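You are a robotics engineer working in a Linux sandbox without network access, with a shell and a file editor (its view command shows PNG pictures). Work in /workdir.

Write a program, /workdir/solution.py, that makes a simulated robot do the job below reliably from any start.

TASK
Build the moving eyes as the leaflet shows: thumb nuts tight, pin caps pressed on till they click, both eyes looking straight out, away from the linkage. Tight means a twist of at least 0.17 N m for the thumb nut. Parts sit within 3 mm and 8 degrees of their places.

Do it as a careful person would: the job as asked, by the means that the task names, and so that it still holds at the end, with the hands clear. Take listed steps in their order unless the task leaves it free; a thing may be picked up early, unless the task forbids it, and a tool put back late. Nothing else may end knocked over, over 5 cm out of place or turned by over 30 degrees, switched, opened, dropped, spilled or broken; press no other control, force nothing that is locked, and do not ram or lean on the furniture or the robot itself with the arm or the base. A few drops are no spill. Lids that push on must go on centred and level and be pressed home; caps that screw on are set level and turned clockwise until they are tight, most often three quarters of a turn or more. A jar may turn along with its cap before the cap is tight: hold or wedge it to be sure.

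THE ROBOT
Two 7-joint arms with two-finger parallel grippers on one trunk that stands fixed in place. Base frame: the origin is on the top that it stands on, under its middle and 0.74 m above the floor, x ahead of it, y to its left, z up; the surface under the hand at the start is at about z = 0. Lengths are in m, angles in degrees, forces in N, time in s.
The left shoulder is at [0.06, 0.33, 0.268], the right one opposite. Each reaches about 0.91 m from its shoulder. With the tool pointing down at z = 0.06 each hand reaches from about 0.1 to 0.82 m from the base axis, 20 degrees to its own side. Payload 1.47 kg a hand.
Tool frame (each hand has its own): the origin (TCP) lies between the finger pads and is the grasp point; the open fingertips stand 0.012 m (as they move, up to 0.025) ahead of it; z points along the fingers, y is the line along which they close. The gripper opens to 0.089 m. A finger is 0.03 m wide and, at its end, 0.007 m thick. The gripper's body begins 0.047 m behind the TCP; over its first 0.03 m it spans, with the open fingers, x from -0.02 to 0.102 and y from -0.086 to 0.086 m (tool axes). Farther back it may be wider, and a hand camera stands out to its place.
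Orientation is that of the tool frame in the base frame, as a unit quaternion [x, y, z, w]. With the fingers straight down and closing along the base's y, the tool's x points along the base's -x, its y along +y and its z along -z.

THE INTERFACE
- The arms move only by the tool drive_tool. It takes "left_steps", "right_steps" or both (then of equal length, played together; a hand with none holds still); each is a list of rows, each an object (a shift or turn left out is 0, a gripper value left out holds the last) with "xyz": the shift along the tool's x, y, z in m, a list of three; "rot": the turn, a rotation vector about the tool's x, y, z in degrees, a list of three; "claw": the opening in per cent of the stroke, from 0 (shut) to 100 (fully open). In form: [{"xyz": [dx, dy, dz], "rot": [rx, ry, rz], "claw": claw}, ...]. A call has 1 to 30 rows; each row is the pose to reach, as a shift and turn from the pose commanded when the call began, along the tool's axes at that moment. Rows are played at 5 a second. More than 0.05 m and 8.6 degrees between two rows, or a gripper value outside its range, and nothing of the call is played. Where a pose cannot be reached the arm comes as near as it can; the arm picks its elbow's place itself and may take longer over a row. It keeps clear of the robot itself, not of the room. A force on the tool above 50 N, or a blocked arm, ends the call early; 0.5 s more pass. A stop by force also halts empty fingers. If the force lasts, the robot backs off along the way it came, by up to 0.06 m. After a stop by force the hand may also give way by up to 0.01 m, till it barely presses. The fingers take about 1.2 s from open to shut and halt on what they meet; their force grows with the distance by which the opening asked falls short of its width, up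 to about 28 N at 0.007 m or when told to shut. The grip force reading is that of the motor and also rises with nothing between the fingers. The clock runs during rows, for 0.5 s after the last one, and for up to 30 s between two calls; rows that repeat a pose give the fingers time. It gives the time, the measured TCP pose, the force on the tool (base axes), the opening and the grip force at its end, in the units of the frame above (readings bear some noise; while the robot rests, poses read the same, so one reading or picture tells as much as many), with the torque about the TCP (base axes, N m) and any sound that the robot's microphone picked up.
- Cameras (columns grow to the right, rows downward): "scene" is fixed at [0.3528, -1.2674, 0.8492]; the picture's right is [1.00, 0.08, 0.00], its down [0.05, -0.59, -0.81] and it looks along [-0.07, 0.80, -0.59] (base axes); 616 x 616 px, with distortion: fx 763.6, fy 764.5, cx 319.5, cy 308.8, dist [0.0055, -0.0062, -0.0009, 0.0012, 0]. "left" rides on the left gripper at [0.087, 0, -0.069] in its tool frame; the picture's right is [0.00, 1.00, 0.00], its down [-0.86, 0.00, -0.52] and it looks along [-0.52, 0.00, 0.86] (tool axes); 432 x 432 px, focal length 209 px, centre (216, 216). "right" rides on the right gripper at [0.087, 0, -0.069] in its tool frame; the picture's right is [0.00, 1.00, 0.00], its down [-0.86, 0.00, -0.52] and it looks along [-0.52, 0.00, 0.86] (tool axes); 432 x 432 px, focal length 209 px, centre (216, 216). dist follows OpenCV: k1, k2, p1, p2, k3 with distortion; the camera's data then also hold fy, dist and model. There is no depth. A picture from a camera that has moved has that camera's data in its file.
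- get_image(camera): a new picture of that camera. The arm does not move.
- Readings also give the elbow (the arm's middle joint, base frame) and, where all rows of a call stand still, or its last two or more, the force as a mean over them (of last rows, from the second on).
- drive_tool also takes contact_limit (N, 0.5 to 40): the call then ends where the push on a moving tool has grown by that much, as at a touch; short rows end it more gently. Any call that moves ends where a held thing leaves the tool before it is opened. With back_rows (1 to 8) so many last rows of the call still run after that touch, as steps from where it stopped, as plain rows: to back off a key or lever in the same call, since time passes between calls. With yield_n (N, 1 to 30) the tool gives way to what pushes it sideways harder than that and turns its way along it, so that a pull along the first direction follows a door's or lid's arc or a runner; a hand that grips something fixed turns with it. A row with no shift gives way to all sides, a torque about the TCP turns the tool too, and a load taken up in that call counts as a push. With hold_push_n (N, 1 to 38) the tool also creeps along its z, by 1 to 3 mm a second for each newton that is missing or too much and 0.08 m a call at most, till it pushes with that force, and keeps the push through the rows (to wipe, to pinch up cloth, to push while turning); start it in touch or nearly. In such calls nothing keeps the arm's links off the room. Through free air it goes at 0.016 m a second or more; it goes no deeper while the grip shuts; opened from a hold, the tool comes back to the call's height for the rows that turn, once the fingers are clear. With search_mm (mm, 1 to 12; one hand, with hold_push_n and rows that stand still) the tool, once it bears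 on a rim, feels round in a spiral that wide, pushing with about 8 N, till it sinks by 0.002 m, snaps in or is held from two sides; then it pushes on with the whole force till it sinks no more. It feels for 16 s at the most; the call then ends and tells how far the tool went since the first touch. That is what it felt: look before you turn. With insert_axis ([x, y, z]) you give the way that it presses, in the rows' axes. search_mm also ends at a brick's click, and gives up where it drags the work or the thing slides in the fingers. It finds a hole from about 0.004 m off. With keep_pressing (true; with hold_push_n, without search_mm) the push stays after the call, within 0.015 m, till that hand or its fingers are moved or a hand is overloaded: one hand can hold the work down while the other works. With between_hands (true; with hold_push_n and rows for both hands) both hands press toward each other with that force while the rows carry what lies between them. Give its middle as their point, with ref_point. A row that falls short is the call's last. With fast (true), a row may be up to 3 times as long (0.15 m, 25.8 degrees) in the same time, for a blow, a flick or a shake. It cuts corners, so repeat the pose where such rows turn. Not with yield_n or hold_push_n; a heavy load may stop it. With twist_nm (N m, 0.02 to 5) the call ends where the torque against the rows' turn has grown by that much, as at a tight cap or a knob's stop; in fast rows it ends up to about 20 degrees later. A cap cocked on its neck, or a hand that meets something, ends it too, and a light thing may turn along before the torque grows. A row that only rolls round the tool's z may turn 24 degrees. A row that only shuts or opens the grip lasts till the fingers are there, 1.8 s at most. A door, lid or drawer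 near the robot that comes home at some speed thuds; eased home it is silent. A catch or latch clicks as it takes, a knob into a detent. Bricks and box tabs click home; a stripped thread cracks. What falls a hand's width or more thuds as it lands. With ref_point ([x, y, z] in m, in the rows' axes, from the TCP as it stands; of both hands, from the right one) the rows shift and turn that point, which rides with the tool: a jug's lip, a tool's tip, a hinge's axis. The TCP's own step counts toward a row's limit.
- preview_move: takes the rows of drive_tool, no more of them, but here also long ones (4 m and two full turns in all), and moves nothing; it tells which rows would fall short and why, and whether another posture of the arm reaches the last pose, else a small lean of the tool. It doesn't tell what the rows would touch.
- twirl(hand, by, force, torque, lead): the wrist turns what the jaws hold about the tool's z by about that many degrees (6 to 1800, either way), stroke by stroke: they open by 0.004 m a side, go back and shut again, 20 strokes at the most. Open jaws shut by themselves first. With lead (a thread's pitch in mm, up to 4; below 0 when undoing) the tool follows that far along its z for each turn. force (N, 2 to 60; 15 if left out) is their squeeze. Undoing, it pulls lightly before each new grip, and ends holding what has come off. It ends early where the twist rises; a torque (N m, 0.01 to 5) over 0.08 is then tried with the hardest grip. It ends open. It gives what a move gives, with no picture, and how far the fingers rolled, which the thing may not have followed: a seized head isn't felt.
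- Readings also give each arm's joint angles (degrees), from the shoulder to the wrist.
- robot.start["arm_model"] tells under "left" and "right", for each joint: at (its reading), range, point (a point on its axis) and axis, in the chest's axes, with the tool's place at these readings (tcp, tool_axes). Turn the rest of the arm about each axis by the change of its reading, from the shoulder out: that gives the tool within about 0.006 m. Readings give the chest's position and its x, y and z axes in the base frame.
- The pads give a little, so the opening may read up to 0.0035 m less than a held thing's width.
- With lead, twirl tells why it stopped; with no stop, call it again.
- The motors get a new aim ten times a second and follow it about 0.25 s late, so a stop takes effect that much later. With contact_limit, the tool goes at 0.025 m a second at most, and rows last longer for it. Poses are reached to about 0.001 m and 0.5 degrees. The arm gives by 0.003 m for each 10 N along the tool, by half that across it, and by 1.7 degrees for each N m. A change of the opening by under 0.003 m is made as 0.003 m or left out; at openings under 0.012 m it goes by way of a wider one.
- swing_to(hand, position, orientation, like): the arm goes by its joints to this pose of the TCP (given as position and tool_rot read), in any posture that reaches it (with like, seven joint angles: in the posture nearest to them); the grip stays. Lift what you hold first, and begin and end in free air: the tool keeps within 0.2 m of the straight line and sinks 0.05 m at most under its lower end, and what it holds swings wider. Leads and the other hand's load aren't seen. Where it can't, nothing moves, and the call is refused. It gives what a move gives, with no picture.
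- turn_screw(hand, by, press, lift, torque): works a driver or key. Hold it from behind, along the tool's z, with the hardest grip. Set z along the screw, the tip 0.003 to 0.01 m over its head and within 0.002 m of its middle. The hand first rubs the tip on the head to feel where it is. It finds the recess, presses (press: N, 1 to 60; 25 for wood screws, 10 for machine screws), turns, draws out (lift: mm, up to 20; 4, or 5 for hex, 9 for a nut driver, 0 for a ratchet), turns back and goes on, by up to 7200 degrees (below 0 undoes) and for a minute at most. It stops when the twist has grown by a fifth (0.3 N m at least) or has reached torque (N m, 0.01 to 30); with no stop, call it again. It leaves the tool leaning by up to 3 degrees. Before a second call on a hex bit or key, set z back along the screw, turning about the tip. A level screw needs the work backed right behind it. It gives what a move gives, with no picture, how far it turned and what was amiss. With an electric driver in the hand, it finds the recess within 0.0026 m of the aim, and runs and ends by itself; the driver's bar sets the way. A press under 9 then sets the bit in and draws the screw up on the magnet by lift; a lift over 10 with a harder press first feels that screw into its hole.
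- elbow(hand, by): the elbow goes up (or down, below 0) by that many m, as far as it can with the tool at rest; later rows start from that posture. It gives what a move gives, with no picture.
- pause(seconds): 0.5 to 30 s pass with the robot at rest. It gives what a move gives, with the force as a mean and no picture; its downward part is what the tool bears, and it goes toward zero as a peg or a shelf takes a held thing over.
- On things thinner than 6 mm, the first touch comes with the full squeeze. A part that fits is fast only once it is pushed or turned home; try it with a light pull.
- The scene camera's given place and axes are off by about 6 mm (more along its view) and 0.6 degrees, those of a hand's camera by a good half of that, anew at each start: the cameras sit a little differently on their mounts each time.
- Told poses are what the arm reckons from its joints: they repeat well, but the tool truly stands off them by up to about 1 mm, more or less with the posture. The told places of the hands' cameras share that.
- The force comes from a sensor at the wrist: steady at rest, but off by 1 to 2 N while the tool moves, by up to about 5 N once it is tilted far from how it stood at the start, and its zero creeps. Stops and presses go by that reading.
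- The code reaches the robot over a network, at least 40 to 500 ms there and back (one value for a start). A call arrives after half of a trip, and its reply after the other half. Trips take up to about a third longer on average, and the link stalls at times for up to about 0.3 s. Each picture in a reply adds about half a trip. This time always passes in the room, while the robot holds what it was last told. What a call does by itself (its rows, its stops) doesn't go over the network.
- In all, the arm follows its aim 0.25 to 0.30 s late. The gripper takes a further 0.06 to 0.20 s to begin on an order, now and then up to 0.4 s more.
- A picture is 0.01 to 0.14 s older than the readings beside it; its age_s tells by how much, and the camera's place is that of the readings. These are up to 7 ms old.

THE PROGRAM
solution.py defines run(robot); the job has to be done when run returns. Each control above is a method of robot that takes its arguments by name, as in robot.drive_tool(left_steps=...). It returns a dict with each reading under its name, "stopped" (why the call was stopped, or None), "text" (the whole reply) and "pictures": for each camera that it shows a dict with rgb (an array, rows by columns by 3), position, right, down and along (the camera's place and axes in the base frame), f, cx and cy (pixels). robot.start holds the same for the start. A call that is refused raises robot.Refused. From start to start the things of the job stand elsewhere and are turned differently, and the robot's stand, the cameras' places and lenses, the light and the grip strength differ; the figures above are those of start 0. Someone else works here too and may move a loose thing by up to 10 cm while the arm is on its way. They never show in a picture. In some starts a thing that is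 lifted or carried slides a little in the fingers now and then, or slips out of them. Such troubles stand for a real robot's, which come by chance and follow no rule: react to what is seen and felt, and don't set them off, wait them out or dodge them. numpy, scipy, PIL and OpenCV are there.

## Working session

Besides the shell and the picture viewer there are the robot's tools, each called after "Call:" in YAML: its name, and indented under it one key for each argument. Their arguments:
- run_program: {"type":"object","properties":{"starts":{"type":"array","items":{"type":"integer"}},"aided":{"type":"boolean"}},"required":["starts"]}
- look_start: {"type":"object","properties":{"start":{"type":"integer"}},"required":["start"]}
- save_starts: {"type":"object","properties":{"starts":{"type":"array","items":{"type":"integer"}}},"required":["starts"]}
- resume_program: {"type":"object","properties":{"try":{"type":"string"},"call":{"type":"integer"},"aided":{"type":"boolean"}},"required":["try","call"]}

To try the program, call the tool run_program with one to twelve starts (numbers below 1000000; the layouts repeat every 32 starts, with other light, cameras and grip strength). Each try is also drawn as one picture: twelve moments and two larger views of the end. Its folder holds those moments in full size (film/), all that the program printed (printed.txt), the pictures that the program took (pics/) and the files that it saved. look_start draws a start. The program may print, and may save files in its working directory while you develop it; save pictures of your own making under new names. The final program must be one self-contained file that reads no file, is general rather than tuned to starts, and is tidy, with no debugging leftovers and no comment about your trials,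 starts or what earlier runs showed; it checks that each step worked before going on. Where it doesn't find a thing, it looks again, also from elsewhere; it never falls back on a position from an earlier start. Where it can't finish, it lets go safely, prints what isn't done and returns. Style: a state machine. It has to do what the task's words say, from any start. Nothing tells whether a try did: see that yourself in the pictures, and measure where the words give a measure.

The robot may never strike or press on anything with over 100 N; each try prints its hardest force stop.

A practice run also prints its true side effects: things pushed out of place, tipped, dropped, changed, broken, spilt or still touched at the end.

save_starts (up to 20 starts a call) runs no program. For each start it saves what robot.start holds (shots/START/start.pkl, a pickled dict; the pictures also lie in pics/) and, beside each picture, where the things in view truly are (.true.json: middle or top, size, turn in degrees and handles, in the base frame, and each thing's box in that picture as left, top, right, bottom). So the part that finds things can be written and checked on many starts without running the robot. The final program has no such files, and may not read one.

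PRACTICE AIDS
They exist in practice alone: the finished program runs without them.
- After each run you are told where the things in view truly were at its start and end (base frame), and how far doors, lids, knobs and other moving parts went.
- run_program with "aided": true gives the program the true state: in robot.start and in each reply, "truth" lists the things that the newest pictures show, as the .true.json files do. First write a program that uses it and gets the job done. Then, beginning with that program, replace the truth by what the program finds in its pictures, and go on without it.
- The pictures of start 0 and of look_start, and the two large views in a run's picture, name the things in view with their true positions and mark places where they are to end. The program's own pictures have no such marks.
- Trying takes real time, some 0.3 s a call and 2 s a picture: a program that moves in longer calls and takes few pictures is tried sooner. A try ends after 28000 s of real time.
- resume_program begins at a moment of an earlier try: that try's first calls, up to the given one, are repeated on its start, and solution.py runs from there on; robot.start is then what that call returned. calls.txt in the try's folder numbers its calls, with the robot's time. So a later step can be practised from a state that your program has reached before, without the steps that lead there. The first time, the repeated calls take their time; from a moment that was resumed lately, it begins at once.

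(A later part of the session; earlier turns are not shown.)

View /workdir/tmp/a.png

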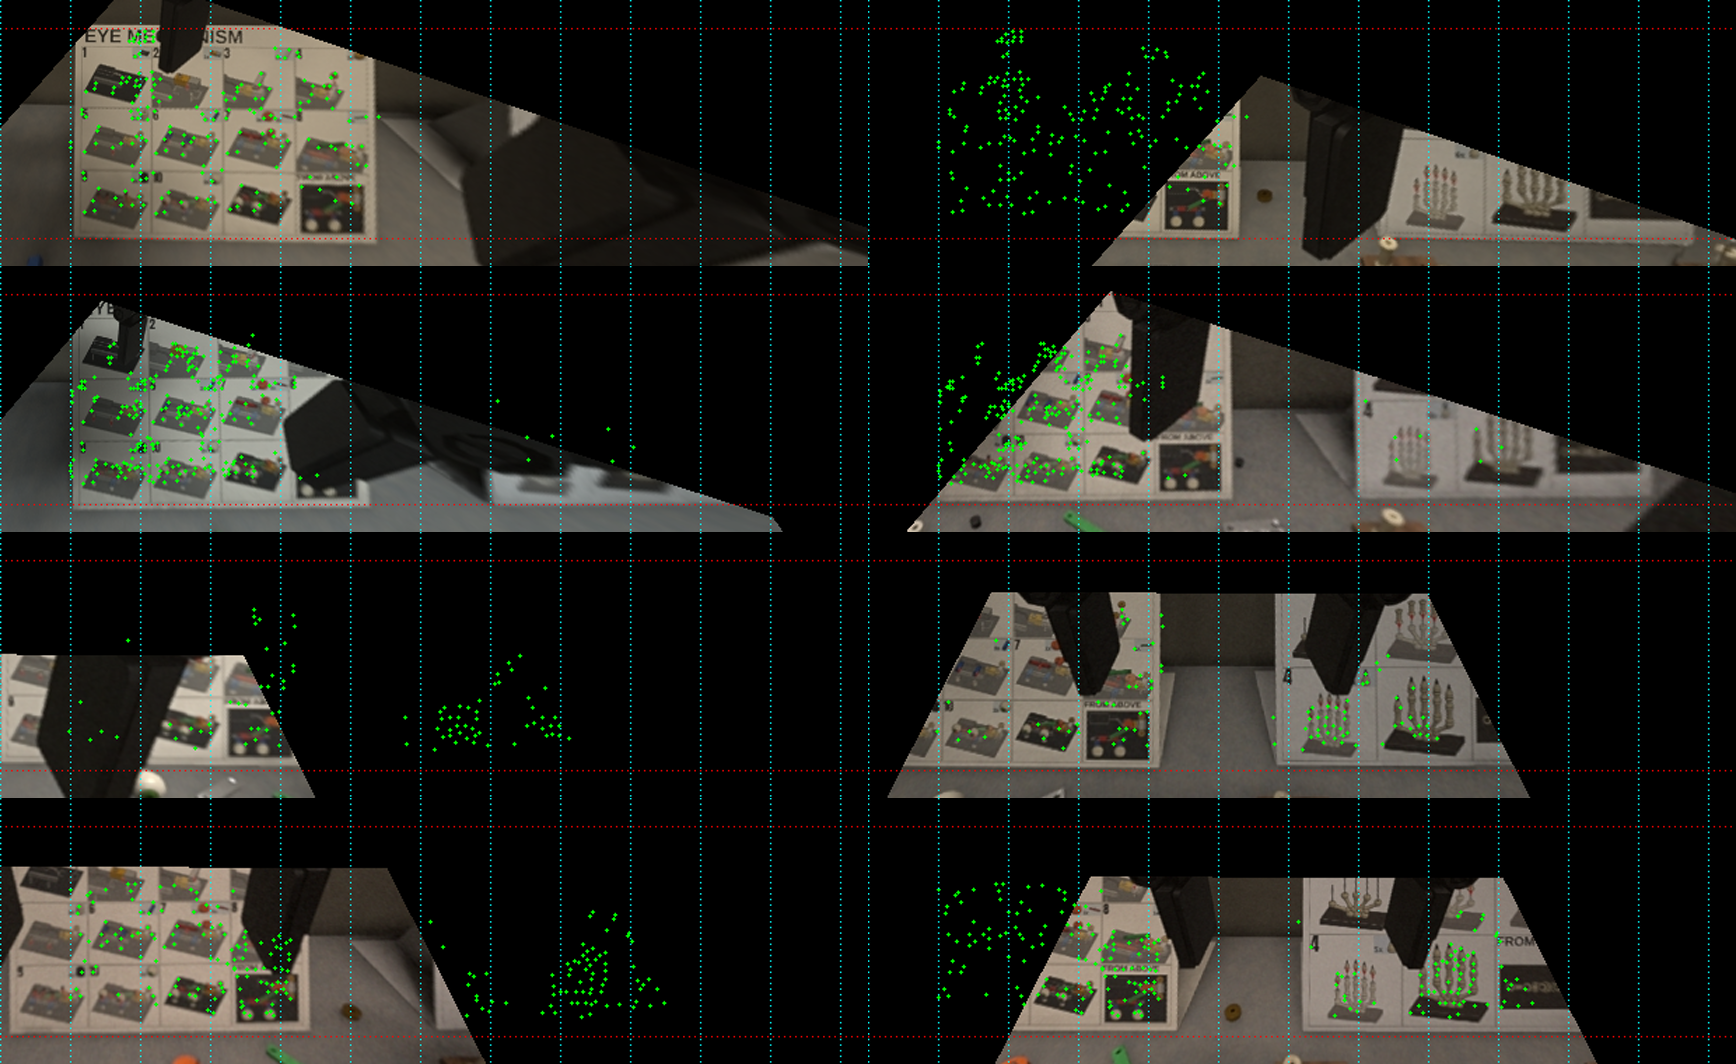

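```bash
cd /workdir && ls -la && wc -l src/*.py && cat build.sh && cat src/a_base.py src/b_arm.py
```

```text
total 152
drwxr-xr-x  8 agent agent  4096 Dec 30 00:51 .
drwxr-xr-x 22 root  root   4096 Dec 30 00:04 ..
-rw-r--r--  1 agent agent    33 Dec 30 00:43 build.sh
-rw-r--r--  1 agent agent  3885 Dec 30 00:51 dev.py
-rw-r--r--  1 agent agent   939 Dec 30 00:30 e1.py
-rw-r--r--  1 agent agent  1727 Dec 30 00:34 e2.py
-rw-r--r--  1 agent agent  2061 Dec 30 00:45 e3.py
-rw-r--r--  1 agent agent  1848 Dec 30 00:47 e4.py
-rw-r--r--  1 agent agent   307 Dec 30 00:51 e5.py
-rw-r--r--  1 agent agent 27991 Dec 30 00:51 k.py
-rw-r--r--  1 agent agent  1351 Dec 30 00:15 lib0.py
-rw-r--r--  1 agent agent  2218 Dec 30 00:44 m1.py
-rw-r--r--  1 agent agent  1464 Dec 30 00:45 m2.py
drwxr-xr-x  2 agent agent  4096 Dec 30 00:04 pics
-rw-r--r--  1 agent agent  1682 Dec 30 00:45 pm.py
-rw-r--r--  1 agent agent     0 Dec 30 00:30 quiet.txt
-rw-r--r--  1 agent agent  1155 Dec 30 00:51 rec.py
drwxr-xr-x 14 agent agent  4096 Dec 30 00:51 runs
drwxr-xr-x 34 agent agent  4096 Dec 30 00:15 shots
-rw-r--r--  1 agent agent 29453 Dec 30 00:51 solution.py
drwxr-xr-x  2 agent agent  4096 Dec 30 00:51 src
drwxr-xr-x  3 agent agent  4096 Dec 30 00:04 start0
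-rw-r--r--  1 agent agent   625 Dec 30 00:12 tile.py
drwxr-xr-x  2 agent agent  4096 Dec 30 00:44 tmp
-rw-r--r--  1 agent agent   343 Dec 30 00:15 truth.py
-rw-r--r--  1 agent agent  2257 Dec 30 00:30 xlib.py
   94 src/a_base.py
   87 src/b_arm.py
  131 src/c_shapes.py
   31 src/d_models.py
  152 src/e_vision.py
   48 src/f_room.py
   99 src/g_rig.py
  642 total
cd /workdir; cat src/*.py > k.py
"""Builds the eye mechanism of the leaflet with a two-armed robot."""
import functools
import itertools
import math

import cv2
import numpy as np
from scipy import ndimage
from scipy.spatial import ConvexHull
from scipy.spatial.transform import Rotation

MM = 0.001
HANDS = ("left", "right")
UP = np.array([0.0, 0.0, 1.0])


# ---------------------------------------------------------------- poses (4 x 4 matrices)

def unit(v):
    v = np.asarray(v, float)
    return v / max(np.linalg.norm(v), 1e-12)


def wrap(angle, period=360.0):
    """The angle in degrees, brought within half a period of zero."""
    return (angle + period / 2) % period - period / 2


def rotation(vector):
    """The matrix of a rotation vector in radians."""
    return cv2.Rodrigues(np.asarray(vector, float))[0]


def pose(position=(0, 0, 0), axes=None):
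    T = np.eye(4)
    T[:3, 3] = position
    if axes is not None:
        T[:3, :3] = axes
    return T


def flat(x=0.0, y=0.0, z=0.0, yaw=0.0):
    """An upright pose, turned by yaw degrees."""
    return pose((x, y, z), rotation(UP * math.radians(yaw)))


def turned(x=0.0, y=0.0, z=0.0):
    """A pure turn by a rotation vector in degrees."""
    return pose(axes=rotation(np.radians([x, y, z])))


def inverse(T):
    return pose(-T[:3, :3].T @ T[:3, 3], T[:3, :3].T)


def carry(T, points):
    return np.asarray(points, float) @ T[:3, :3].T + T[:3, 3]


def raised(T, height):
    return flat(z=height) @ T


def yaw_of(T):
    return math.degrees(math.atan2(T[1, 0], T[0, 0]))


def tilt_of(T):
    return math.degrees(math.acos(np.clip(T[2, 2], -1, 1)))


def difference(A, B):
    """Shift (m) and rotation vector (degrees) from A to B, in the axes of A."""
    D = inverse(A) @ B
    return D[:3, 3], Rotation.from_matrix(D[:3, :3]).as_rotvec(degrees=True)


def apart(A, B):
    """Distance (m) and angle (degrees) between two poses."""
    shift, turn = difference(A, B)
    return float(np.linalg.norm(shift)), float(np.linalg.norm(turn))


def nudge(step):
    """The pose of a small step: three shifts, then a rotation vector in radians."""
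    return pose(step[:3], rotation(step[3:]))


DOWN = pose(axes=np.diag([-1.0, 1.0, -1.0]))


def downward(x, y, z, yaw=0.0):
    """A tool pose with the fingers straight down; the hand's camera looks toward yaw."""
    return flat(x, y, z, yaw) @ DOWN


# ---------------------------------------------------------------- arm kinematics

POLE = (np.array([[-0.02, 0, 0.0], [0.0, 0, 0.05], [-0.04, 0, 0.1], [-0.06, 0, 0.18], [-0.07, 0, 0.26],
                  [-0.08, 0, 0.34], [-0.09, 0, 0.42], [-0.1, 0, 0.5], [-0.11, 0, 0.58]]),
        np.array([0.05, 0.05, 0.04, 0.03, 0.03, 0.03, 0.03, 0.03, 0.03]))


def gap_between(first, second):
    """The least gap between two sets of spheres, each given as (centres, radii)."""
    distances = np.linalg.norm(first[0][:, None] - second[0][None], axis=2)
    return float((distances - first[1][:, None] - second[1][None]).min())


class Kinematics:
    """One arm's joint chain, from the model that the robot tells."""

    def __init__(self, model, chest):
        self.reading = np.array(model["at"], float)
        self.limits = np.array(model["range"], float)
        self.points = carry(chest, model["point"])
        self.axes = np.array([unit(a) for a in model["axis"]]) @ chest[:3, :3].T
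        axes = Rotation.from_matrix(np.array(model["tool_axes"]).T).as_matrix()
        self.tool = chest @ pose(model["tcp"], axes)
        self.shoulder = self.points[0]
        self.sense = float(np.sign(self.axes[0][2]))

    def chain(self, joints):
        """The tool's pose and each joint's point and axis at these angles."""
        T, points, axes = np.eye(4), [], []
        for point, axis, angle in zip(self.points, self.axes, np.radians(joints - self.reading)):
            points.append(T[:3, :3] @ point + T[:3, 3])
            axes.append(T[:3, :3] @ axis)
            R = rotation(axis * angle)
            T = T @ pose(point - R @ point, R)
        return T @ self.tool, np.array(points), np.array(axes)

    def polar(self, point):
        """Distance and bearing (degrees) of a point from the arm's base."""
        dx, dy = np.asarray(point)[:2] - self.shoulder[:2]
        return math.hypot(dx, dy), math.degrees(math.atan2(dy, dx))

    def solve(self, target):
        """Joint angles for a tool pose with the elbow upright; None out of reach."""
        bearing = self.polar(carry(target, (0, 0, -0.25)))[1]
        joints = np.array([bearing * self.sense, 15, 0, 115, 0, 50, 0.0])
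        T, _, axes = self.chain(joints)
        joints[6] = math.degrees(math.atan2(np.cross(T[:3, 0], target[:3, 0]) @ axes[6], T[:3, 0] @ target[:3, 0]))
        joints = self.track(joints, target, free=(0, 1, 3, 4, 5, 6), steps=25)
        if joints is not None:
            joints[6] = wrap(joints[6])
        return joints

    def track(self, joints, target, free=range(7), steps=8):
        """The joint angles that reach a pose by the least motion; None out of reach."""
        joints, free = np.array(joints, float), list(free)
        for _ in range(steps):
            T, points, axes = self.chain(joints)
            turn = cv2.Rodrigues(target[:3, :3] @ T[:3, :3].T)[0][:, 0]
            error = np.r_[target[:3, 3] - T[:3, 3], 0.3 * turn]
            if np.abs(error).max() < MM:
                return joints
            J = np.hstack([np.cross(axes, T[:3, 3] - points), 0.3 * axes])[free].T
            step = np.degrees(J.T @ np.linalg.solve(J @ J.T + 1e-4 * np.eye(6), error))
            joints[free] += step * min(1.0, 25 / np.abs(step).max())
        return None

    def slack(self, joints):
        """Degrees left to a stretched elbow or to a limit of any joint but the last."""
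        room = np.minimum(joints - self.limits[:, 0], self.limits[:, 1] - joints)
        return min(room[:6].min(), joints[3] - 24)

    def spheres(self, joints):
        """The arm as two sets of spheres: base to elbow, and forearm to fingertips."""
        T, p, axes = self.chain(joints)
        foot, shoulder, elbow, wrist = self.shoulder * [1, 1, 0], p[0], p[3], p[4]
        bend = wrist + axes[4] * ((elbow - wrist) @ axes[4])
        inner = [(foot + UP * z, 0.055) for z in (0.02, 0.08, 0.14, 0.2)]
        inner += [(shoulder, 0.065), (shoulder + 0.055 * axes[1], 0.055), (elbow, 0.085)]
        inner += [(shoulder + k * (p[2] - shoulder), 0.06) for k in (0.3, 0.55, 0.8)]
        outer = [(bend + k * (wrist - bend), 0.055) for k in (0.2, 0.4, 0.6, 0.8)] + [(wrist, 0.07)]
        hand = (((0, 0, -0.25), 0.05), ((0, 0, -0.19), 0.047), ((0, 0, -0.13), 0.055), ((0, 0.025, -0.07), 0.04),
                ((0, -0.025, -0.07), 0.04), ((0, 0, -0.02), 0.033), ((0, 0, 0.008), 0.025),
                ((0.094, 0, -0.084), 0.027), ((-0.045, 0, -0.1), 0.028))
        outer += [(carry(T, point), radius) for point, radius in hand]
        return [(np.array([c for c, _ in part]), np.array([r for _, r in part])) for part in (inner, outer)]
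```

```bash
cd /workdir && cat src/c_shapes.py src/d_models.py src/e_vision.py
```

```text
# ---------------------------------------------------------------- shapes (sizes in mm)

EDGE_SPACING = 1.37 * MM


def circle(x, y, radius, sides=24):
    a = np.arange(sides) * 2 * np.pi / sides
    return np.c_[x + radius * np.cos(a), y + radius * np.sin(a)]


def rectangle(x0, x1, y0, y1, corner=0.0):
    if not corner:
        return np.array([[x0, y0], [x1, y0], [x1, y1], [x0, y1]], float)
    c = corner
    return np.array([[x0 + c, y0], [x1 - c, y0], [x1, y0 + c], [x1, y1 - c],
                     [x1 - c, y1], [x0 + c, y1], [x0, y1 - c], [x0, y0 + c]], float)


def level(outline, z):
    return np.c_[outline, np.full(len(outline), float(z))] * MM


def edge(a, b, normal, other, weight=1.0, sharp=True, spacing=EDGE_SPACING):
    """Samples along an edge between two faces: point, step, both normals, weight, sharpness."""
    count = max(1, math.ceil(np.linalg.norm(b - a) / spacing))
    step = (b - a) / count
    points = a + (np.arange(count)[:, None] + 0.5) * step
    return np.c_[points, np.tile(np.r_[step, normal, other, weight, sharp], (count, 1))]


def mark(ring, normal=UP, weight=1.0):
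    """A closed line drawn on a face, as the rim of a hole."""
    return np.vstack([edge(a, b, normal, normal, weight) for a, b in zip(ring, np.roll(ring, -1, 0))])


class Prism:
    """A convex upright prism; top, side and foot weigh how well those edges show."""

    def __init__(self, outline, z0, z1, top=1.0, side=1.0, foot=0.6, spacing=EDGE_SPACING):
        low, high = level(outline, z0), level(outline, z1)
        along = np.roll(low, -1, 0) - low
        normals = np.cross(along, UP) / np.linalg.norm(along, axis=1)[:, None]
        self.corners = np.vstack([low, high])
        self.planes = np.vstack([np.c_[normals, (normals * low).sum(1)], [*UP, z1 * MM], [*-UP, -z0 * MM]])
        edges = []
        for i, normal in enumerate(normals):
            j = (i + 1) % len(low)
            edges += [edge(high[i], high[j], normal, UP, top, True, spacing),
                      edge(low[i], low[j], normal, -UP, foot, True, spacing),
                      edge(low[j], high[j], normal, normals[j], side, normal @ normals[j] < 0.5, spacing)]
        self.edges = np.vstack(edges)


def box(x0, x1, y0, y1, z0, z1, corner=0.0, **weights):
    return Prism(rectangle(x0, x1, y0, y1, corner), z0, z1, **weights)


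def cylinder(x, y, radius, z0, z1, **weights):
    return Prism(circle(x, y, radius, 32 if radius > 5 else 12), z0, z1, **weights)


class Ball:
    """A sphere about the z axis, cut off flat at z = 0."""

    def __init__(self, height, radius):
        self.centre, self.radius = UP * height * MM, radius * MM
        rings = [level(circle(0, 0, radius * math.cos(a), 14), max(0.0, height + radius * math.sin(a)))
                 for a in np.radians([-45, -22, 0, 22, 45, 67, 85])]
        self.corners = np.vstack(rings)
        faces = np.unique(ConvexHull(self.corners).equations.round(6), axis=0)
        self.planes = faces * [1, 1, 1, -1]
        self.edges = np.zeros((0, 14))

    def limb(self, eye):
        """Edge samples on the outline as it is seen from the eye."""
        sight = eye - self.centre
        toward, sine = unit(sight), min(self.radius / np.linalg.norm(sight), 0.99)
        u = unit(np.cross(toward, [0.3, 0.5, 0.1]))
        v = np.cross(toward, u)
        a = np.arange(72)[:, None] * np.pi / 36
        radius = self.radius * math.sqrt(1 - sine ** 2)
        points = self.centre + toward * self.radius * sine + radius * (np.cos(a) * u + np.sin(a) * v)
        steps = radius * np.pi / 36 * (np.cos(a) * v - np.sin(a) * u)
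        samples = np.c_[points, steps, np.tile(np.r_[toward, -toward, 1, 1], (72, 1))]
        return samples[points[:, 2] > MM]


class Shape:
    """A rigid thing made of convex solids, with the edges that a camera can see."""

    def __init__(self, solids, marks=()):
        self.solids = solids
        edges = np.vstack([s.edges for s in solids] + list(marks))
        self.edges = edges[edges[:, 12] > 0]
        self.corners = np.vstack([s.corners for s in solids])
        self.spheres = []
        for solid in solids:
            centre = (solid.corners.min(0) + solid.corners.max(0)) / 2
            self.spheres.append((centre, np.linalg.norm(solid.corners - centre, axis=1).max()))

    def samples(self, eye):
        """The edge samples that face the eye (given in the shape's frame)."""
        return np.vstack([self.edges] + [s.limb(eye) for s in self.solids if isinstance(s, Ball)])

    def facing(self, samples, eye):
        sight = eye - samples[:, :3]
        first, second = (sight * samples[:, 6:9]).sum(1) > 0, (sight * samples[:, 9:12]).sum(1) > 0
        return np.where(samples[:, 13] > 0, first | second, first ^ second)

    def hides(self, eye, points, margin):
        """Which points lie behind or within the solids, grown by the margin."""
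        rays = points - eye
        units = rays / np.linalg.norm(rays, axis=1)[:, None]
        hidden = np.zeros(len(points), bool)
        for solid, (centre, radius) in zip(self.solids, self.spheres):
            offset = centre - eye
            near = np.flatnonzero(offset @ offset - (units @ offset) ** 2 < (radius + 2 * abs(margin)) ** 2)
            if len(near):
                room = solid.planes[:, 3] + margin - solid.planes[:, :3] @ eye
                speed = rays[near] @ solid.planes[:, :3].T + 1e-12
                when = room / speed
                enter = np.where(speed < 0, when, 0).max(1)
                leave = np.where(speed > 0, when, 1).min(1)
                hidden[near] |= enter < np.minimum(leave, 1)
        return hidden

    def distance(self, points):
        """How far each point lies outside the shape (a lower bound; below 0 inside)."""
        return np.min([(points @ s.planes[:, :3].T - s.planes[:, 3]).max(1) for s in self.solids], axis=0)


def finger_reach(width):
    """How far the fingertips stand ahead of the TCP at an opening."""
    return float(np.interp(width, np.array([0, 15, 28, 40, 60, 75, 89]) * MM,
                           np.array([24.4, 25.2, 25.0, 24.1, 21.2, 17.5, 12.3]) * MM))


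@functools.lru_cache(maxsize=None)
def finger_shape(width):
    """The fingers and their links in the tool's frame, at an opening in mm."""
    tip, inner = finger_reach(width * MM) / MM, width / 2
    solids = []
    for side in (1, -1):
        for x, y0, y1, z0, z1 in ((16.5, -0.3, 8.5, tip - 14, tip + 1), (16.5, -0.3, 13, tip - 42, tip - 12),
                                  (16, 0, 23, tip - 62, tip - 38), (12, 0, 50, tip - 85, tip - 52)):
            solids.append(box(-x, x, *sorted((side * (inner + y0), side * (inner + y1))), z0, z1, spacing=1))
    return Shape(solids)


@functools.lru_cache(maxsize=None)
def hand_points(width):
    """Points all over the edges of the gripper, its camera and the wrist, in the tool's frame."""
    boxes = [(-26, 26, -53, 53, -90, -45), (-37, 37, -53, 53, -160, -90), (72, 115, -18, 18, -105, -60),
             (30, 90, -7, 7, -135, -90), (-62, -30, -20, 20, -125, -78)]
    solids = [box(*sizes, spacing=10 * MM) for sizes in boxes]
    solids.append(Prism(circle(0, 0, 47, 12), -295, -160, spacing=15 * MM))
    for solid in finger_shape(width).solids:
        low, high = solid.corners.min(0) / MM, solid.corners.max(0) / MM
        solids.append(box(low[0], high[0], low[1], high[1], low[2], high[2], spacing=8 * MM))
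    return np.vstack([s.edges[:, :3] for s in solids] + [s.corners for s in solids])


# ---------------------------------------------------------------- pictures and edge fitting

GRIPPER_ROW = 352
EDGE_CONTRAST = 0.035


class View:
    """A picture from a hand camera, with the camera's pose and what the fingers hide."""

    def __init__(self, picture, tool, mount, width):
        self.rgb = picture["rgb"]
        self.f, self.centre = picture["f"], np.array([picture["cx"], picture["cy"]]) - 0.5
        self.tool, self.mount, self.width = tool, mount, width
        red, green, blue = np.log(self.rgb.astype(np.float32) + 20).transpose(2, 0, 1)
        light = cv2.GaussianBlur((red + green + blue) / 3, (0, 0), 0.6)
        tints = cv2.GaussianBlur(np.dstack([0.6 * (red - green), 0.6 * ((red + green) / 2 - blue)]), (0, 0), 0.8)
        self.colour = np.dstack([light, tints])
        self._slopes = None

    @property
    def camera(self):
        return self.tool @ self.mount

    @property
    def eye(self):
        return self.camera[:3, 3]

    def pixels(self, local):
        """Pixels of points in the camera's frame."""
        return self.centre + self.f * local[..., :2] / np.maximum(local[..., 2:], 1e-3)

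    def project(self, points):
        return self.pixels(carry(inverse(self.camera), points))

    def rays(self, pixels):
        xy = (np.asarray(pixels, float) - self.centre) / self.f
        return np.concatenate([xy, np.ones_like(xy[..., :1])], -1) @ self.camera[:3, :3].T

    def on_level(self, pixels, z):
        rays = self.rays(pixels)
        return self.eye + rays * ((z - self.eye[2]) / np.minimum(rays[..., 2:], -1e-3))

    def inside(self, pixels, border=3):
        u, v = pixels[..., 0], pixels[..., 1]
        return (u > border) & (v > border) & (u < self.rgb.shape[1] - 1 - border) & (v < GRIPPER_ROW)

    def sample(self, image, pixels):
        pixels = np.asarray(pixels, np.float32)
        rows = pixels.reshape(-1, pixels.shape[-2], 2)
        values = cv2.remap(image, rows, None, cv2.INTER_LINEAR, borderMode=cv2.BORDER_REPLICATE)
        return values.reshape(pixels.shape[:-1] + image.shape[2:])

    @property
    def slopes(self):
        """Per pixel, the terms of the colour gradient's square along any direction."""
        if self._slopes is None:
            dx = cv2.Sobel(self.colour, cv2.CV_32F, 1, 0, scale=1 / 8)
            dy = cv2.Sobel(self.colour, cv2.CV_32F, 0, 1, scale=1 / 8)
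            self._slopes = np.dstack([(dx * dx).sum(2), 2 * (dx * dy).sum(2), (dy * dy).sum(2)])
        return self._slopes

    def unhidden(self, points, others=()):
        """Which points are in the picture and not behind the fingers or the other (shape, pose)s."""
        seen = self.inside(self.project(points))
        for shape, T in [(finger_shape(round(self.width / MM)), self.tool), *others]:
            back = inverse(T)
            if seen.any():
                seen[seen] = ~shape.hides(carry(back, self.eye), carry(back, points[seen]), 0.3 * MM)
        return seen


def visible_edges(view, shape, T, others=()):
    """The edge samples of a shape at pose T that show in a view."""
    eye = carry(inverse(T), view.eye)
    samples = shape.samples(eye)
    samples = samples[shape.facing(samples, eye)]
    samples = samples[view.unhidden(carry(T, samples[:, :3]), others)]
    return samples[~shape.hides(eye, samples[:, :3], -0.12 * MM)]


def edge_geometry(view, samples, T):
    """Camera-frame points, pixels, unit normals in the picture and weights of edge samples."""
    to_camera = inverse(view.camera) @ T
    local = carry(to_camera, samples[:, :3])
    pixels = view.pixels(local)
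    along = view.pixels(local + samples[:, 3:6] @ to_camera[:3, :3].T) - pixels
    length = np.linalg.norm(along, axis=1) + 1e-9
    normals = np.c_[-along[:, 1], along[:, 0]] / length[:, None]
    return local, pixels, normals, samples[:, 12] * np.minimum(length / 3, 1.0)


def match_edges(view, samples, T, reach):
    """Looks across each edge for the picture's edge.

    Returns the offsets in pixels, their rates by a step of the shape and by a step of the
    camera, each sample's weight, and how clearly its edge showed (0 to 1).
    """
    local, pixels, normals, weights = edge_geometry(view, samples, T)
    offsets = np.arange(-reach - 1.0, reach + 1.01, 0.5)
    across = pixels[:, None] + offsets[:, None] * normals[:, None]
    aside = np.c_[normals[:, 1], -normals[:, 0]][:, None]
    profile = sum(view.sample(view.colour, across + k * aside) for k in (-1, 0, 1)) / 3
    slope = np.linalg.norm(profile[:, 2:] - profile[:, :-2], axis=2)
    before, here, after = slope[:, :-2], slope[:, 1:-1], slope[:, 2:]
    clear = here ** 2 / (here ** 2 + EDGE_CONTRAST ** 2) * ((here >= before) & (here > after))
    best = (clear * np.exp(-(offsets[2:-2] / (reach + 0.5)) ** 2)).argmax(1)
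    pick = np.arange(len(best)), best
    bend = np.minimum(before[pick] - 2 * here[pick] + after[pick], -1e-9)
    found = offsets[2:-2][best] + np.clip(0.25 * (before[pick] - after[pick]) / bend, -0.25, 0.25)
    rate = np.c_[normals, -(normals * local[:, :2]).sum(1) / local[:, 2]] * (view.f / local[:, 2:])
    own = rate @ (inverse(view.camera) @ T)[:3, :3]
    by_shape = np.c_[own, np.cross(samples[:, :3], own)]
    by_camera = -np.c_[rate, np.cross(local, rate)]
    return found, by_shape, by_camera, weights, clear[pick]


def robust(offsets, reach):
    return 1 / (1 + (offsets / max(0.45, 0.3 * reach)) ** 2) ** 2


def spread(x, y, z, roll, pitch, yaw):
    """Standard deviations of a pose, from mm and degrees."""
    return np.r_[np.array([x, y, z]) * MM, np.radians([roll, pitch, yaw])]


def step_between(A, B):
    shift, turn = difference(A, B)
    return np.r_[shift, np.radians(turn)]


def fit(views, shape, guess, sigma, others=(), reaches=(4, 3, 2, 2, 1.5, 1.5), prior=None):
    """Refines a pose by the edges in the views; returns it and the share of edges found."""
    T, prior, support = guess, guess if prior is None else prior, 0.0
    for count, reach in enumerate(reaches):
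        if count in (0, 2):
            samples = [visible_edges(view, shape, T, others) for view in views]
        normal = np.diag(1 / sigma ** 2)
        pull = -normal @ step_between(prior, T)
        found = total = 0.0
        for view, seen in zip(views, samples):
            if len(seen):
                offsets, J, _, weights, clear = match_edges(view, seen, T, reach)
                w = weights * clear * robust(offsets, reach)
                normal += (J.T * w) @ J
                pull += (J.T * w) @ offsets
                found += (weights * clear * np.exp(-(offsets / 1.2) ** 2)).sum()
                total += weights.sum()
        T = T @ nudge(np.linalg.solve(normal, pull))
        support = found / (total + 1.0)
    return T, support
```

```bash
cd /workdir && cat src/f_room.py src/g_rig.py rec.py dev.py pm.py
```

```text
# ---------------------------------------------------------------- the room

BOARD_LEAN = 61.0


def corner_points(views):
    """Points in space at the corners of the first view's picture, by matching in the others."""
    first = views[0]
    grey = first.colour[..., 0]
    rows, columns = np.mgrid[:grey.shape[0], :grey.shape[1]]
    far = first.eye + 0.4 * first.rays(np.dstack([columns, rows])[::4, ::4].reshape(-1, 2))
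    free = first.unhidden(far).reshape(grey[::4, ::4].shape).astype(np.uint8)
    free = cv2.erode(cv2.resize(free, grey.shape[::-1], interpolation=cv2.INTER_NEAREST), np.ones((13, 13), np.uint8))
    corners = cv2.goodFeaturesToTrack(grey, 500, 0.003, 5, mask=free, blockSize=5)
    if corners is None:
        return np.zeros((0, 3))
    corners = corners[:, 0]
    patches = corners[:, None] + np.mgrid[-4:5, -4:5].reshape(2, -1).T

    def normalised(values):
        values = values - values.mean(-1, keepdims=True)
        return values / np.sqrt((values ** 2).sum(-1, keepdims=True) + 0.01)

    wanted, rays = normalised(first.sample(grey, patches)), first.rays(patches)
    depths = 1 / np.linspace(1 / 0.75, 1 / 0.11, 200)
    likeness = np.array([np.min([(wanted * normalised(view.sample(view.colour[..., 0].copy(),
                                                                   view.project(first.eye + depth * rays)))).sum(1)
                                 for view in views[1:]], axis=0) for depth in depths])
    best = likeness.argmax(0)
    rival = np.where(np.abs(np.arange(len(depths))[:, None] - best) > 12, likeness, -1).max(0)
    good = (likeness.max(0) > 0.85) & (likeness.max(0) > rival + 0.1)
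    return (first.eye + depths[best, None] * first.rays(corners))[good]


def leaning_plane(points):
    """The floor frame of the plane that the leaflets lean in (y points behind them), and its points."""
    points = points[(points[:, 2] > 0.025) & (points[:, 2] < 0.27)]
    best = None, points[:0]
    for yaw in np.arange(-200, 20, 0.5):
        behind = np.array([-math.sin(math.radians(yaw)), math.cos(math.radians(yaw)), 0])
        feet = points @ behind - points[:, 2] / math.tan(math.radians(BOARD_LEAN))
        near = np.abs(feet[:, None] - feet) < 5 * MM
        if len(points) and near.sum(1).max() > len(best[1]):
            chosen = near[near.sum(1).argmax()]
            best = flat(*(behind * feet[chosen].mean()), yaw=yaw), points[chosen]
    return best


# ---------------------------------------------------------------- the robot

STROKE = 0.089
NOMINAL_MOUNT = pose((0.0867, 0, -0.0694), np.array([[0, 1, 0], unit([-0.856, 0, -0.517]), unit([-0.517, 0, 0.856])]).T)


class Trouble(Exception):
    """A step did not go as planned; the job takes stock and tries again."""


def other(hand):
    return HANDS[1 - HANDS.index(hand)]


def between(A, B, step=0.04, turn=8.0):
    """Evenly spaced poses from after A to B."""
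    shift, vector = difference(A, B)
    count = max(1, math.ceil(np.linalg.norm(shift) / step), math.ceil(np.linalg.norm(vector) / turn))
    return [A @ nudge(np.r_[shift, np.radians(vector)] * k / count) for k in range(1, count + 1)]


class Rig:
    """The robot's controls, in terms of poses in the base frame."""

    def __init__(self, robot):
        self.robot, self.state = robot, robot.start
        chest = pose(robot.start["chest position"], np.array(robot.start["chest axes"]).T)
        self.arms = {hand: Kinematics(robot.start["arm_model"][hand], chest) for hand in HANDS}
        self.mounts = {hand: NOMINAL_MOUNT for hand in HANDS}

    def tool(self, hand):
        return pose(self.state[hand + "_position"], Rotation.from_quat(self.state[hand + "_tool_rot"]).as_matrix())

    def joints(self, hand):
        return np.array(self.state[hand + "_joint angles"], float)

    def width(self, hand):
        return self.state[hand + "_grip_width"]

    def force(self, hand):
        return np.array(self.state[hand + "_ft_force"], float)

    def call(self, control, **arguments):
        try:
            self.state = getattr(self.robot, control)(**arguments)
        except self.robot.Refused as refusal:
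            raise Trouble(f"{control} was refused: {refusal}") from refusal
        return self.state

    def rows(self, hand, poses):
        tool = self.tool(hand)
        return [dict(zip(("xyz", "rot"), (part.tolist() for part in difference(tool, T)))) for T in poses]

    def drive(self, hand, rows, **options):
        return self.call("drive_tool", **{hand + "_steps": rows}, **options)

    def follow(self, hand, poses, rest=2):
        """Moves through free air along closely spaced poses and comes to rest at the last."""
        for first in range(0, len(poses), 19):
            part = poses[first:first + 19]
            path = between(self.tool(hand), part[0], 0.048, 8.4) + part[1:]
            rows = self.rows(hand, path + part[-1:] * (rest if first + 19 >= len(poses) else 0))
            reply = self.drive(hand, rows[:30])
            distance, angle = apart(self.tool(hand), part[-1])
            if reply["stopped"] or distance > 0.012 or angle > 4:
                raise Trouble(f"the {hand} hand did not get there: {reply['stopped'] or 'out of reach'}")

    def line(self, hand, T, step=0.04, rest=2):
        self.follow(hand, between(self.tool(hand), T, step), rest)

    def in_reach(self, hand, poses):
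        """Asks the robot whether it could move along these poses from where it stands."""
        keep = np.unique(np.linspace(0, len(poses) - 1, 30).round().astype(int))
        try:
            reply = self.robot.preview_move(**{hand + "_steps": self.rows(hand, [poses[k] for k in keep])})
        except self.robot.Refused:
            return False
        return "fall short" not in reply["text"]

    def grip(self, hand, width):
        return self.drive(hand, [{"claw": float(np.clip(100 * width / STROKE, 0, 100))}])

    def view_of(self, hand, picture):
        axes = Rotation.from_matrix(np.array([picture[name] for name in ("right", "down", "along")]).T).as_matrix()
        tool = pose(self.tool(hand)[:3, 3], axes @ NOMINAL_MOUNT[:3, :3].T)
        view = View(picture, tool, self.mounts[hand], self.width(hand))
        view.hand, view.robot = hand, self.spheres(without=hand)
        return view

    def look(self, hand):
        return self.view_of(hand, self.robot.get_image(camera=hand)["pictures"][hand])

    def spheres(self, without):
        """The whole robot as spheres, but for the forearm and gripper of one hand."""
        parts = [POLE, *self.arms[other(without)].spheres(self.joints(other(without))),
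                 self.arms[without].spheres(self.joints(without))[0]]
        return tuple(np.concatenate(column) for column in zip(*parts))

# ---- development recorder
import pickle as _pickle
LOG=[]; TAG=['']
_view_of=Rig.view_of
def _rec_view(self,hand,picture):
    v=_view_of(self,hand,picture)
    LOG.append(dict(tag=TAG[0],hand=hand,pic=dict(picture),tool=v.tool,mount=v.mount,width=v.width,robot=v.robot,t=self.state['t'],truth=getattr(self.robot,'truth',None),n=getattr(self.robot,'n',0)))
    v.index=len(LOG)-1
    return v
Rig.view_of=_rec_view
class Proxy:
    def __init__(s,r):
        s._r=r; s.start=r.start; s.Refused=r.Refused; s.truth=r.start.get('truth'); s.n=0; s.calls=[]
    def __getattr__(s,name):
        f=getattr(s._r,name)
        def g(**k):
            o=f(**k); s.n+=1
            if o.get('truth'): s.truth=o['truth']
            s.calls.append((s.n,name,k,{a:b for a,b in o.items() if a!='pictures'}))
            return o
        return g
def recorded(fn):
    def run(robot):
        p=Proxy(robot)
        try: fn(p)
        finally: _pickle.dump(dict(views=LOG,calls=p.calls,start={k:v for k,v in robot.start.items() if k!='pictures'},extra=EXTRA),open('log.pkl','wb'))
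    return run
EXTRA={}
np.set_printoptions(precision=4,suppress=True,linewidth=200)
from k import *
import pickle,time
from tile import tile
np.set_printoptions(precision=3,suppress=True,linewidth=200)
MOUNT0=pose((0.0867,0,-0.0694),np.array([[0,1,0],unit([-0.856,0,-0.517]),unit([-0.517,0,0.856])]).T)
def mkview(e,mount=MOUNT0,src='tool'):
    p=e['pic']; C=pose(p['position'],Rotation.from_matrix(np.array([p['right'],p['down'],p['along']]).T).as_matrix())
    T=C@inverse(MOUNT0)
    if src=='tool': T[:3,3]=e['tools'][e['hand']][:3,3]
    return View(p,T,mount,e['widths'][e['hand']])
def overlay(v,items,s=3,crop=None,size=None,gain=0.7):
    im=(255*(v.rgb[...,::-1]/230.).clip(0,1)**gain).astype(np.uint8)
    pts=[]
    for k,(shape,T) in enumerate(items):
        sm=visible_edges(v,shape,T,items[:k]+items[k+1:]); pts.append(v.project(carry(T,sm[:,:3])))
    if crop=='auto':
        P=v.project(carry(items[0][1],items[0][0].corners)); c=(P.min(0)+P.max(0))/2; r=(P.max(0)-P.min(0)).max()/2*1.15+5
        size=size or 300; s=size/2/r; o=c-r; W=H=size
    else: o=np.array([-.5,-.5]); W=int(432*s); H=int(360*s)
    im=cv2.warpAffine(im,np.array([[s,0,-s*o[0]],[0,s,-s*o[1]]]),(W,H),flags=cv2.INTER_CUBIC)
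    for k,P in enumerate(pts):
        for p in (P-o)*s: cv2.circle(im,(int(p[0]*8),int(p[1]*8)),8,[(0,255,0),(255,0,255),(255,255,0)][min(k,2)],-1,cv2.LINE_AA,3)
    return im
def bundle(groups,builder,params,free,fitmount=True,psig=2.0,its=(6,5,4,3,3,2,2,2,1.5,1.5,1.5,1.5),tsig=None,vsig=None):
    """groups: list of [views,T]; each has own pose. Shared mount per call."""
    P=dict(params); P0=dict(params); G=len(groups); nf=len(free)
    tsig=spread(10,10,2,0.3,0.3,10) if tsig is None else tsig
    T0=[g[1].copy() for g in groups]
    for reach in its:
        sh=builder(**P); shs=[builder(**{**P,k:P[k]+1e-3}) for k in free]
        n=nf+6+6*G; A=np.zeros((n,n)); b=np.zeros(n); stats=[]
        for gi,g in enumerate(groups):
            for v in g[0]:
                T=g[1]; eye=carry(inverse(T),v.eye); S=sh.samples(eye); idx=np.flatnonzero(sh.facing(S,eye))
                idx=idx[v.unhidden(carry(T,S[idx,:3]),g[2] if len(g)>2 else ())]; idx=idx[~sh.hides(eye,S[idx,:3],-0.12e-3)]
                if not len(idx): continue
                r,Js,Jc,w,c=match_edges(v,S[idx],T,reach)
                J=np.zeros((len(r),n))
                for j,s2 in enumerate(shs):
                    S2=s2.samples(eye)
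                    if len(S2)==len(S): J[:,j]=((S2[idx,:3]-S[idx,:3])*Js[:,:3]).sum(1)/1e-3
                if fitmount: J[:,nf:nf+6]=Jc
                J[:,nf+6+6*gi:nf+12+6*gi]=Js
                ww=w*c*robust(r,reach); A+=(J.T*ww)@J; b+=(J.T*ww)@r; stats.append((np.sqrt((w*c*r*r).sum()/(w*c).sum()),(w*c*np.exp(-(r/1.2)**2)).sum()/w.sum()))
            sl=slice(nf+6+6*gi,nf+12+6*gi); A[sl,sl]+=np.diag(1/tsig**2); b[sl]-=step_between(T0[gi],g[1])/tsig**2
        A[:nf,:nf]+=np.eye(nf)/psig**2; b[:nf]-=np.array([P[k]-P0[k] for k in free])/psig**2
        A[nf:nf+6,nf:nf+6]+=np.diag(1/spread(3,3,3,1,1,1)**2)
        d=np.linalg.solve(A,b)
        for j,k in enumerate(free): P[k]+=d[j]
        for gi,g in enumerate(groups):
            g[1]=g[1]@nudge(d[nf+6+6*gi:nf+12+6*gi])
            for v in g[0]: v.mount=v.mount@nudge(d[nf:nf+6])
    sd=np.sqrt(np.diag(np.linalg.inv(A)))
    print(' '.join(f'{k}={P[k]:.2f}({sd[j]:.2f})' for j,k in enumerate(free))); print('rms,support',np.mean(stats,0))
    return P
def tri(obs):
    A=np.zeros((3,3));b=np.zeros(3)
    for v,p in obs:
        d=unit(v.rays(np.array(p,float))); M=np.eye(3)-np.outer(d,d); A+=M; b+=M@v.eye
    return np.linalg.solve(A,b)
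import glob
def load(d):
    D=pickle.load(open(glob.glob(d+'/log.pkl')[0],'rb')); V=[]
    for i,e in enumerate(D['views']):
        v=View(e['pic'],e['tool'],e['mount'],e['width']); v.hand=e['hand']; v.robot=e['robot']; v.tag=e['tag']; v.truth=e['truth']; v.t=e['t']; v.n=e['n']; v.index=i; V.append(v)
    return V,D
from dev import *
def bar(L,W,H,c,s,hr,pin=None):
    return [box(-L/2,L/2,-W/2,W/2,0,H,c)],[mark(level(circle(x,0,hr,16),H)) for x in (-s/2,s/2)]
def link(**k): return Shape(*bar(**k))
def tie(pr,pz,**k):
    S,M=bar(**k); return Shape(S+[cylinder(0,0,pr,k['H'],pz)],M)
def lever(L,W,H,c,bx,bw,bz,px,pr,pz):
    return Shape([box(-L/2,L/2,-W/2,W/2,0,H,c),box(bx-bw/2,bx+bw/2,-bw/2,bw/2,H,bz),cylinder(px,0,pr,H,pz)])
def crank(R,H,px,pr,pz): return Shape([cylinder(0,0,R,0,H),cylinder(px,0,pr,H,pz)])
def nut(R,H,hr): return Shape([cylinder(0,0,R,0,H)],[mark(level(circle(0,0,hr,16),H))])
def cap(R,H,r2,H2): return Shape([cylinder(0,0,R,0,H),cylinder(0,0,r2,H,H2,side=0,foot=0)])
def eye(R,zc,ir,ix):
    a=np.arange(24)*np.pi/12
    return Shape([Ball(zc,R)],[mark(np.c_[np.full(24,ix),ir*np.cos(a),zc+ir*np.sin(a)]*MM,np.array([1.,0,0]))])
def motor(x0,x1,x2,W,W2,H,H2,sx,sl,sw,sz,dr,dz):
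    return Shape([box(x0,x1,-W/2,W/2,0,H),box(x1,x2,-W2/2,W2/2,0,H2),cylinder(sx,0,dr,H,dz,top=.4,side=0,foot=.2),box(sx-sl/2,sx+sl/2,-sw/2,sw/2,dz,sz)])
MODELS={'green link':(link,dict(L=93,W=14,H=8,c=2,s=80,hr=3.2)),
'motor strap':(link,dict(L=78,W=18,H=8,c=2,s=60,hr=3.8)),
'red tie bar':(tie,dict(L=96,W=16,H=8,c=2,s=80,hr=3.2,pr=2.5,pz=24)),
'blue eye lever':(lever,dict(L=63,W=18,H=10,c=2,bx=-22.5,bw=14,bz=20,px=22.5,pr=2.5,pz=26)),
'orange crank wheel':(crank,dict(R=19,H=12,px=13,pr=2.5,pz=28)),
'thumb nut':(nut,dict(R=12.3,H=13,hr=3)),
'white spacer':(nut,dict(R=9,H=18,hr=3.5)),
'pin cap':(cap,dict(R=7,H=11,r2=5.5,H2=13)),
'eyeball':(eye,dict(R=20,zc=14,ir=9.5,ix=17.6)),
'gear motor':(motor,dict(x0=-38,x1=8,x2=38,W=28,W2=27,H=22,H2=22,sx=-22,sl=8,sw=5.5,sz=33,dr=9,dz=24))}
```

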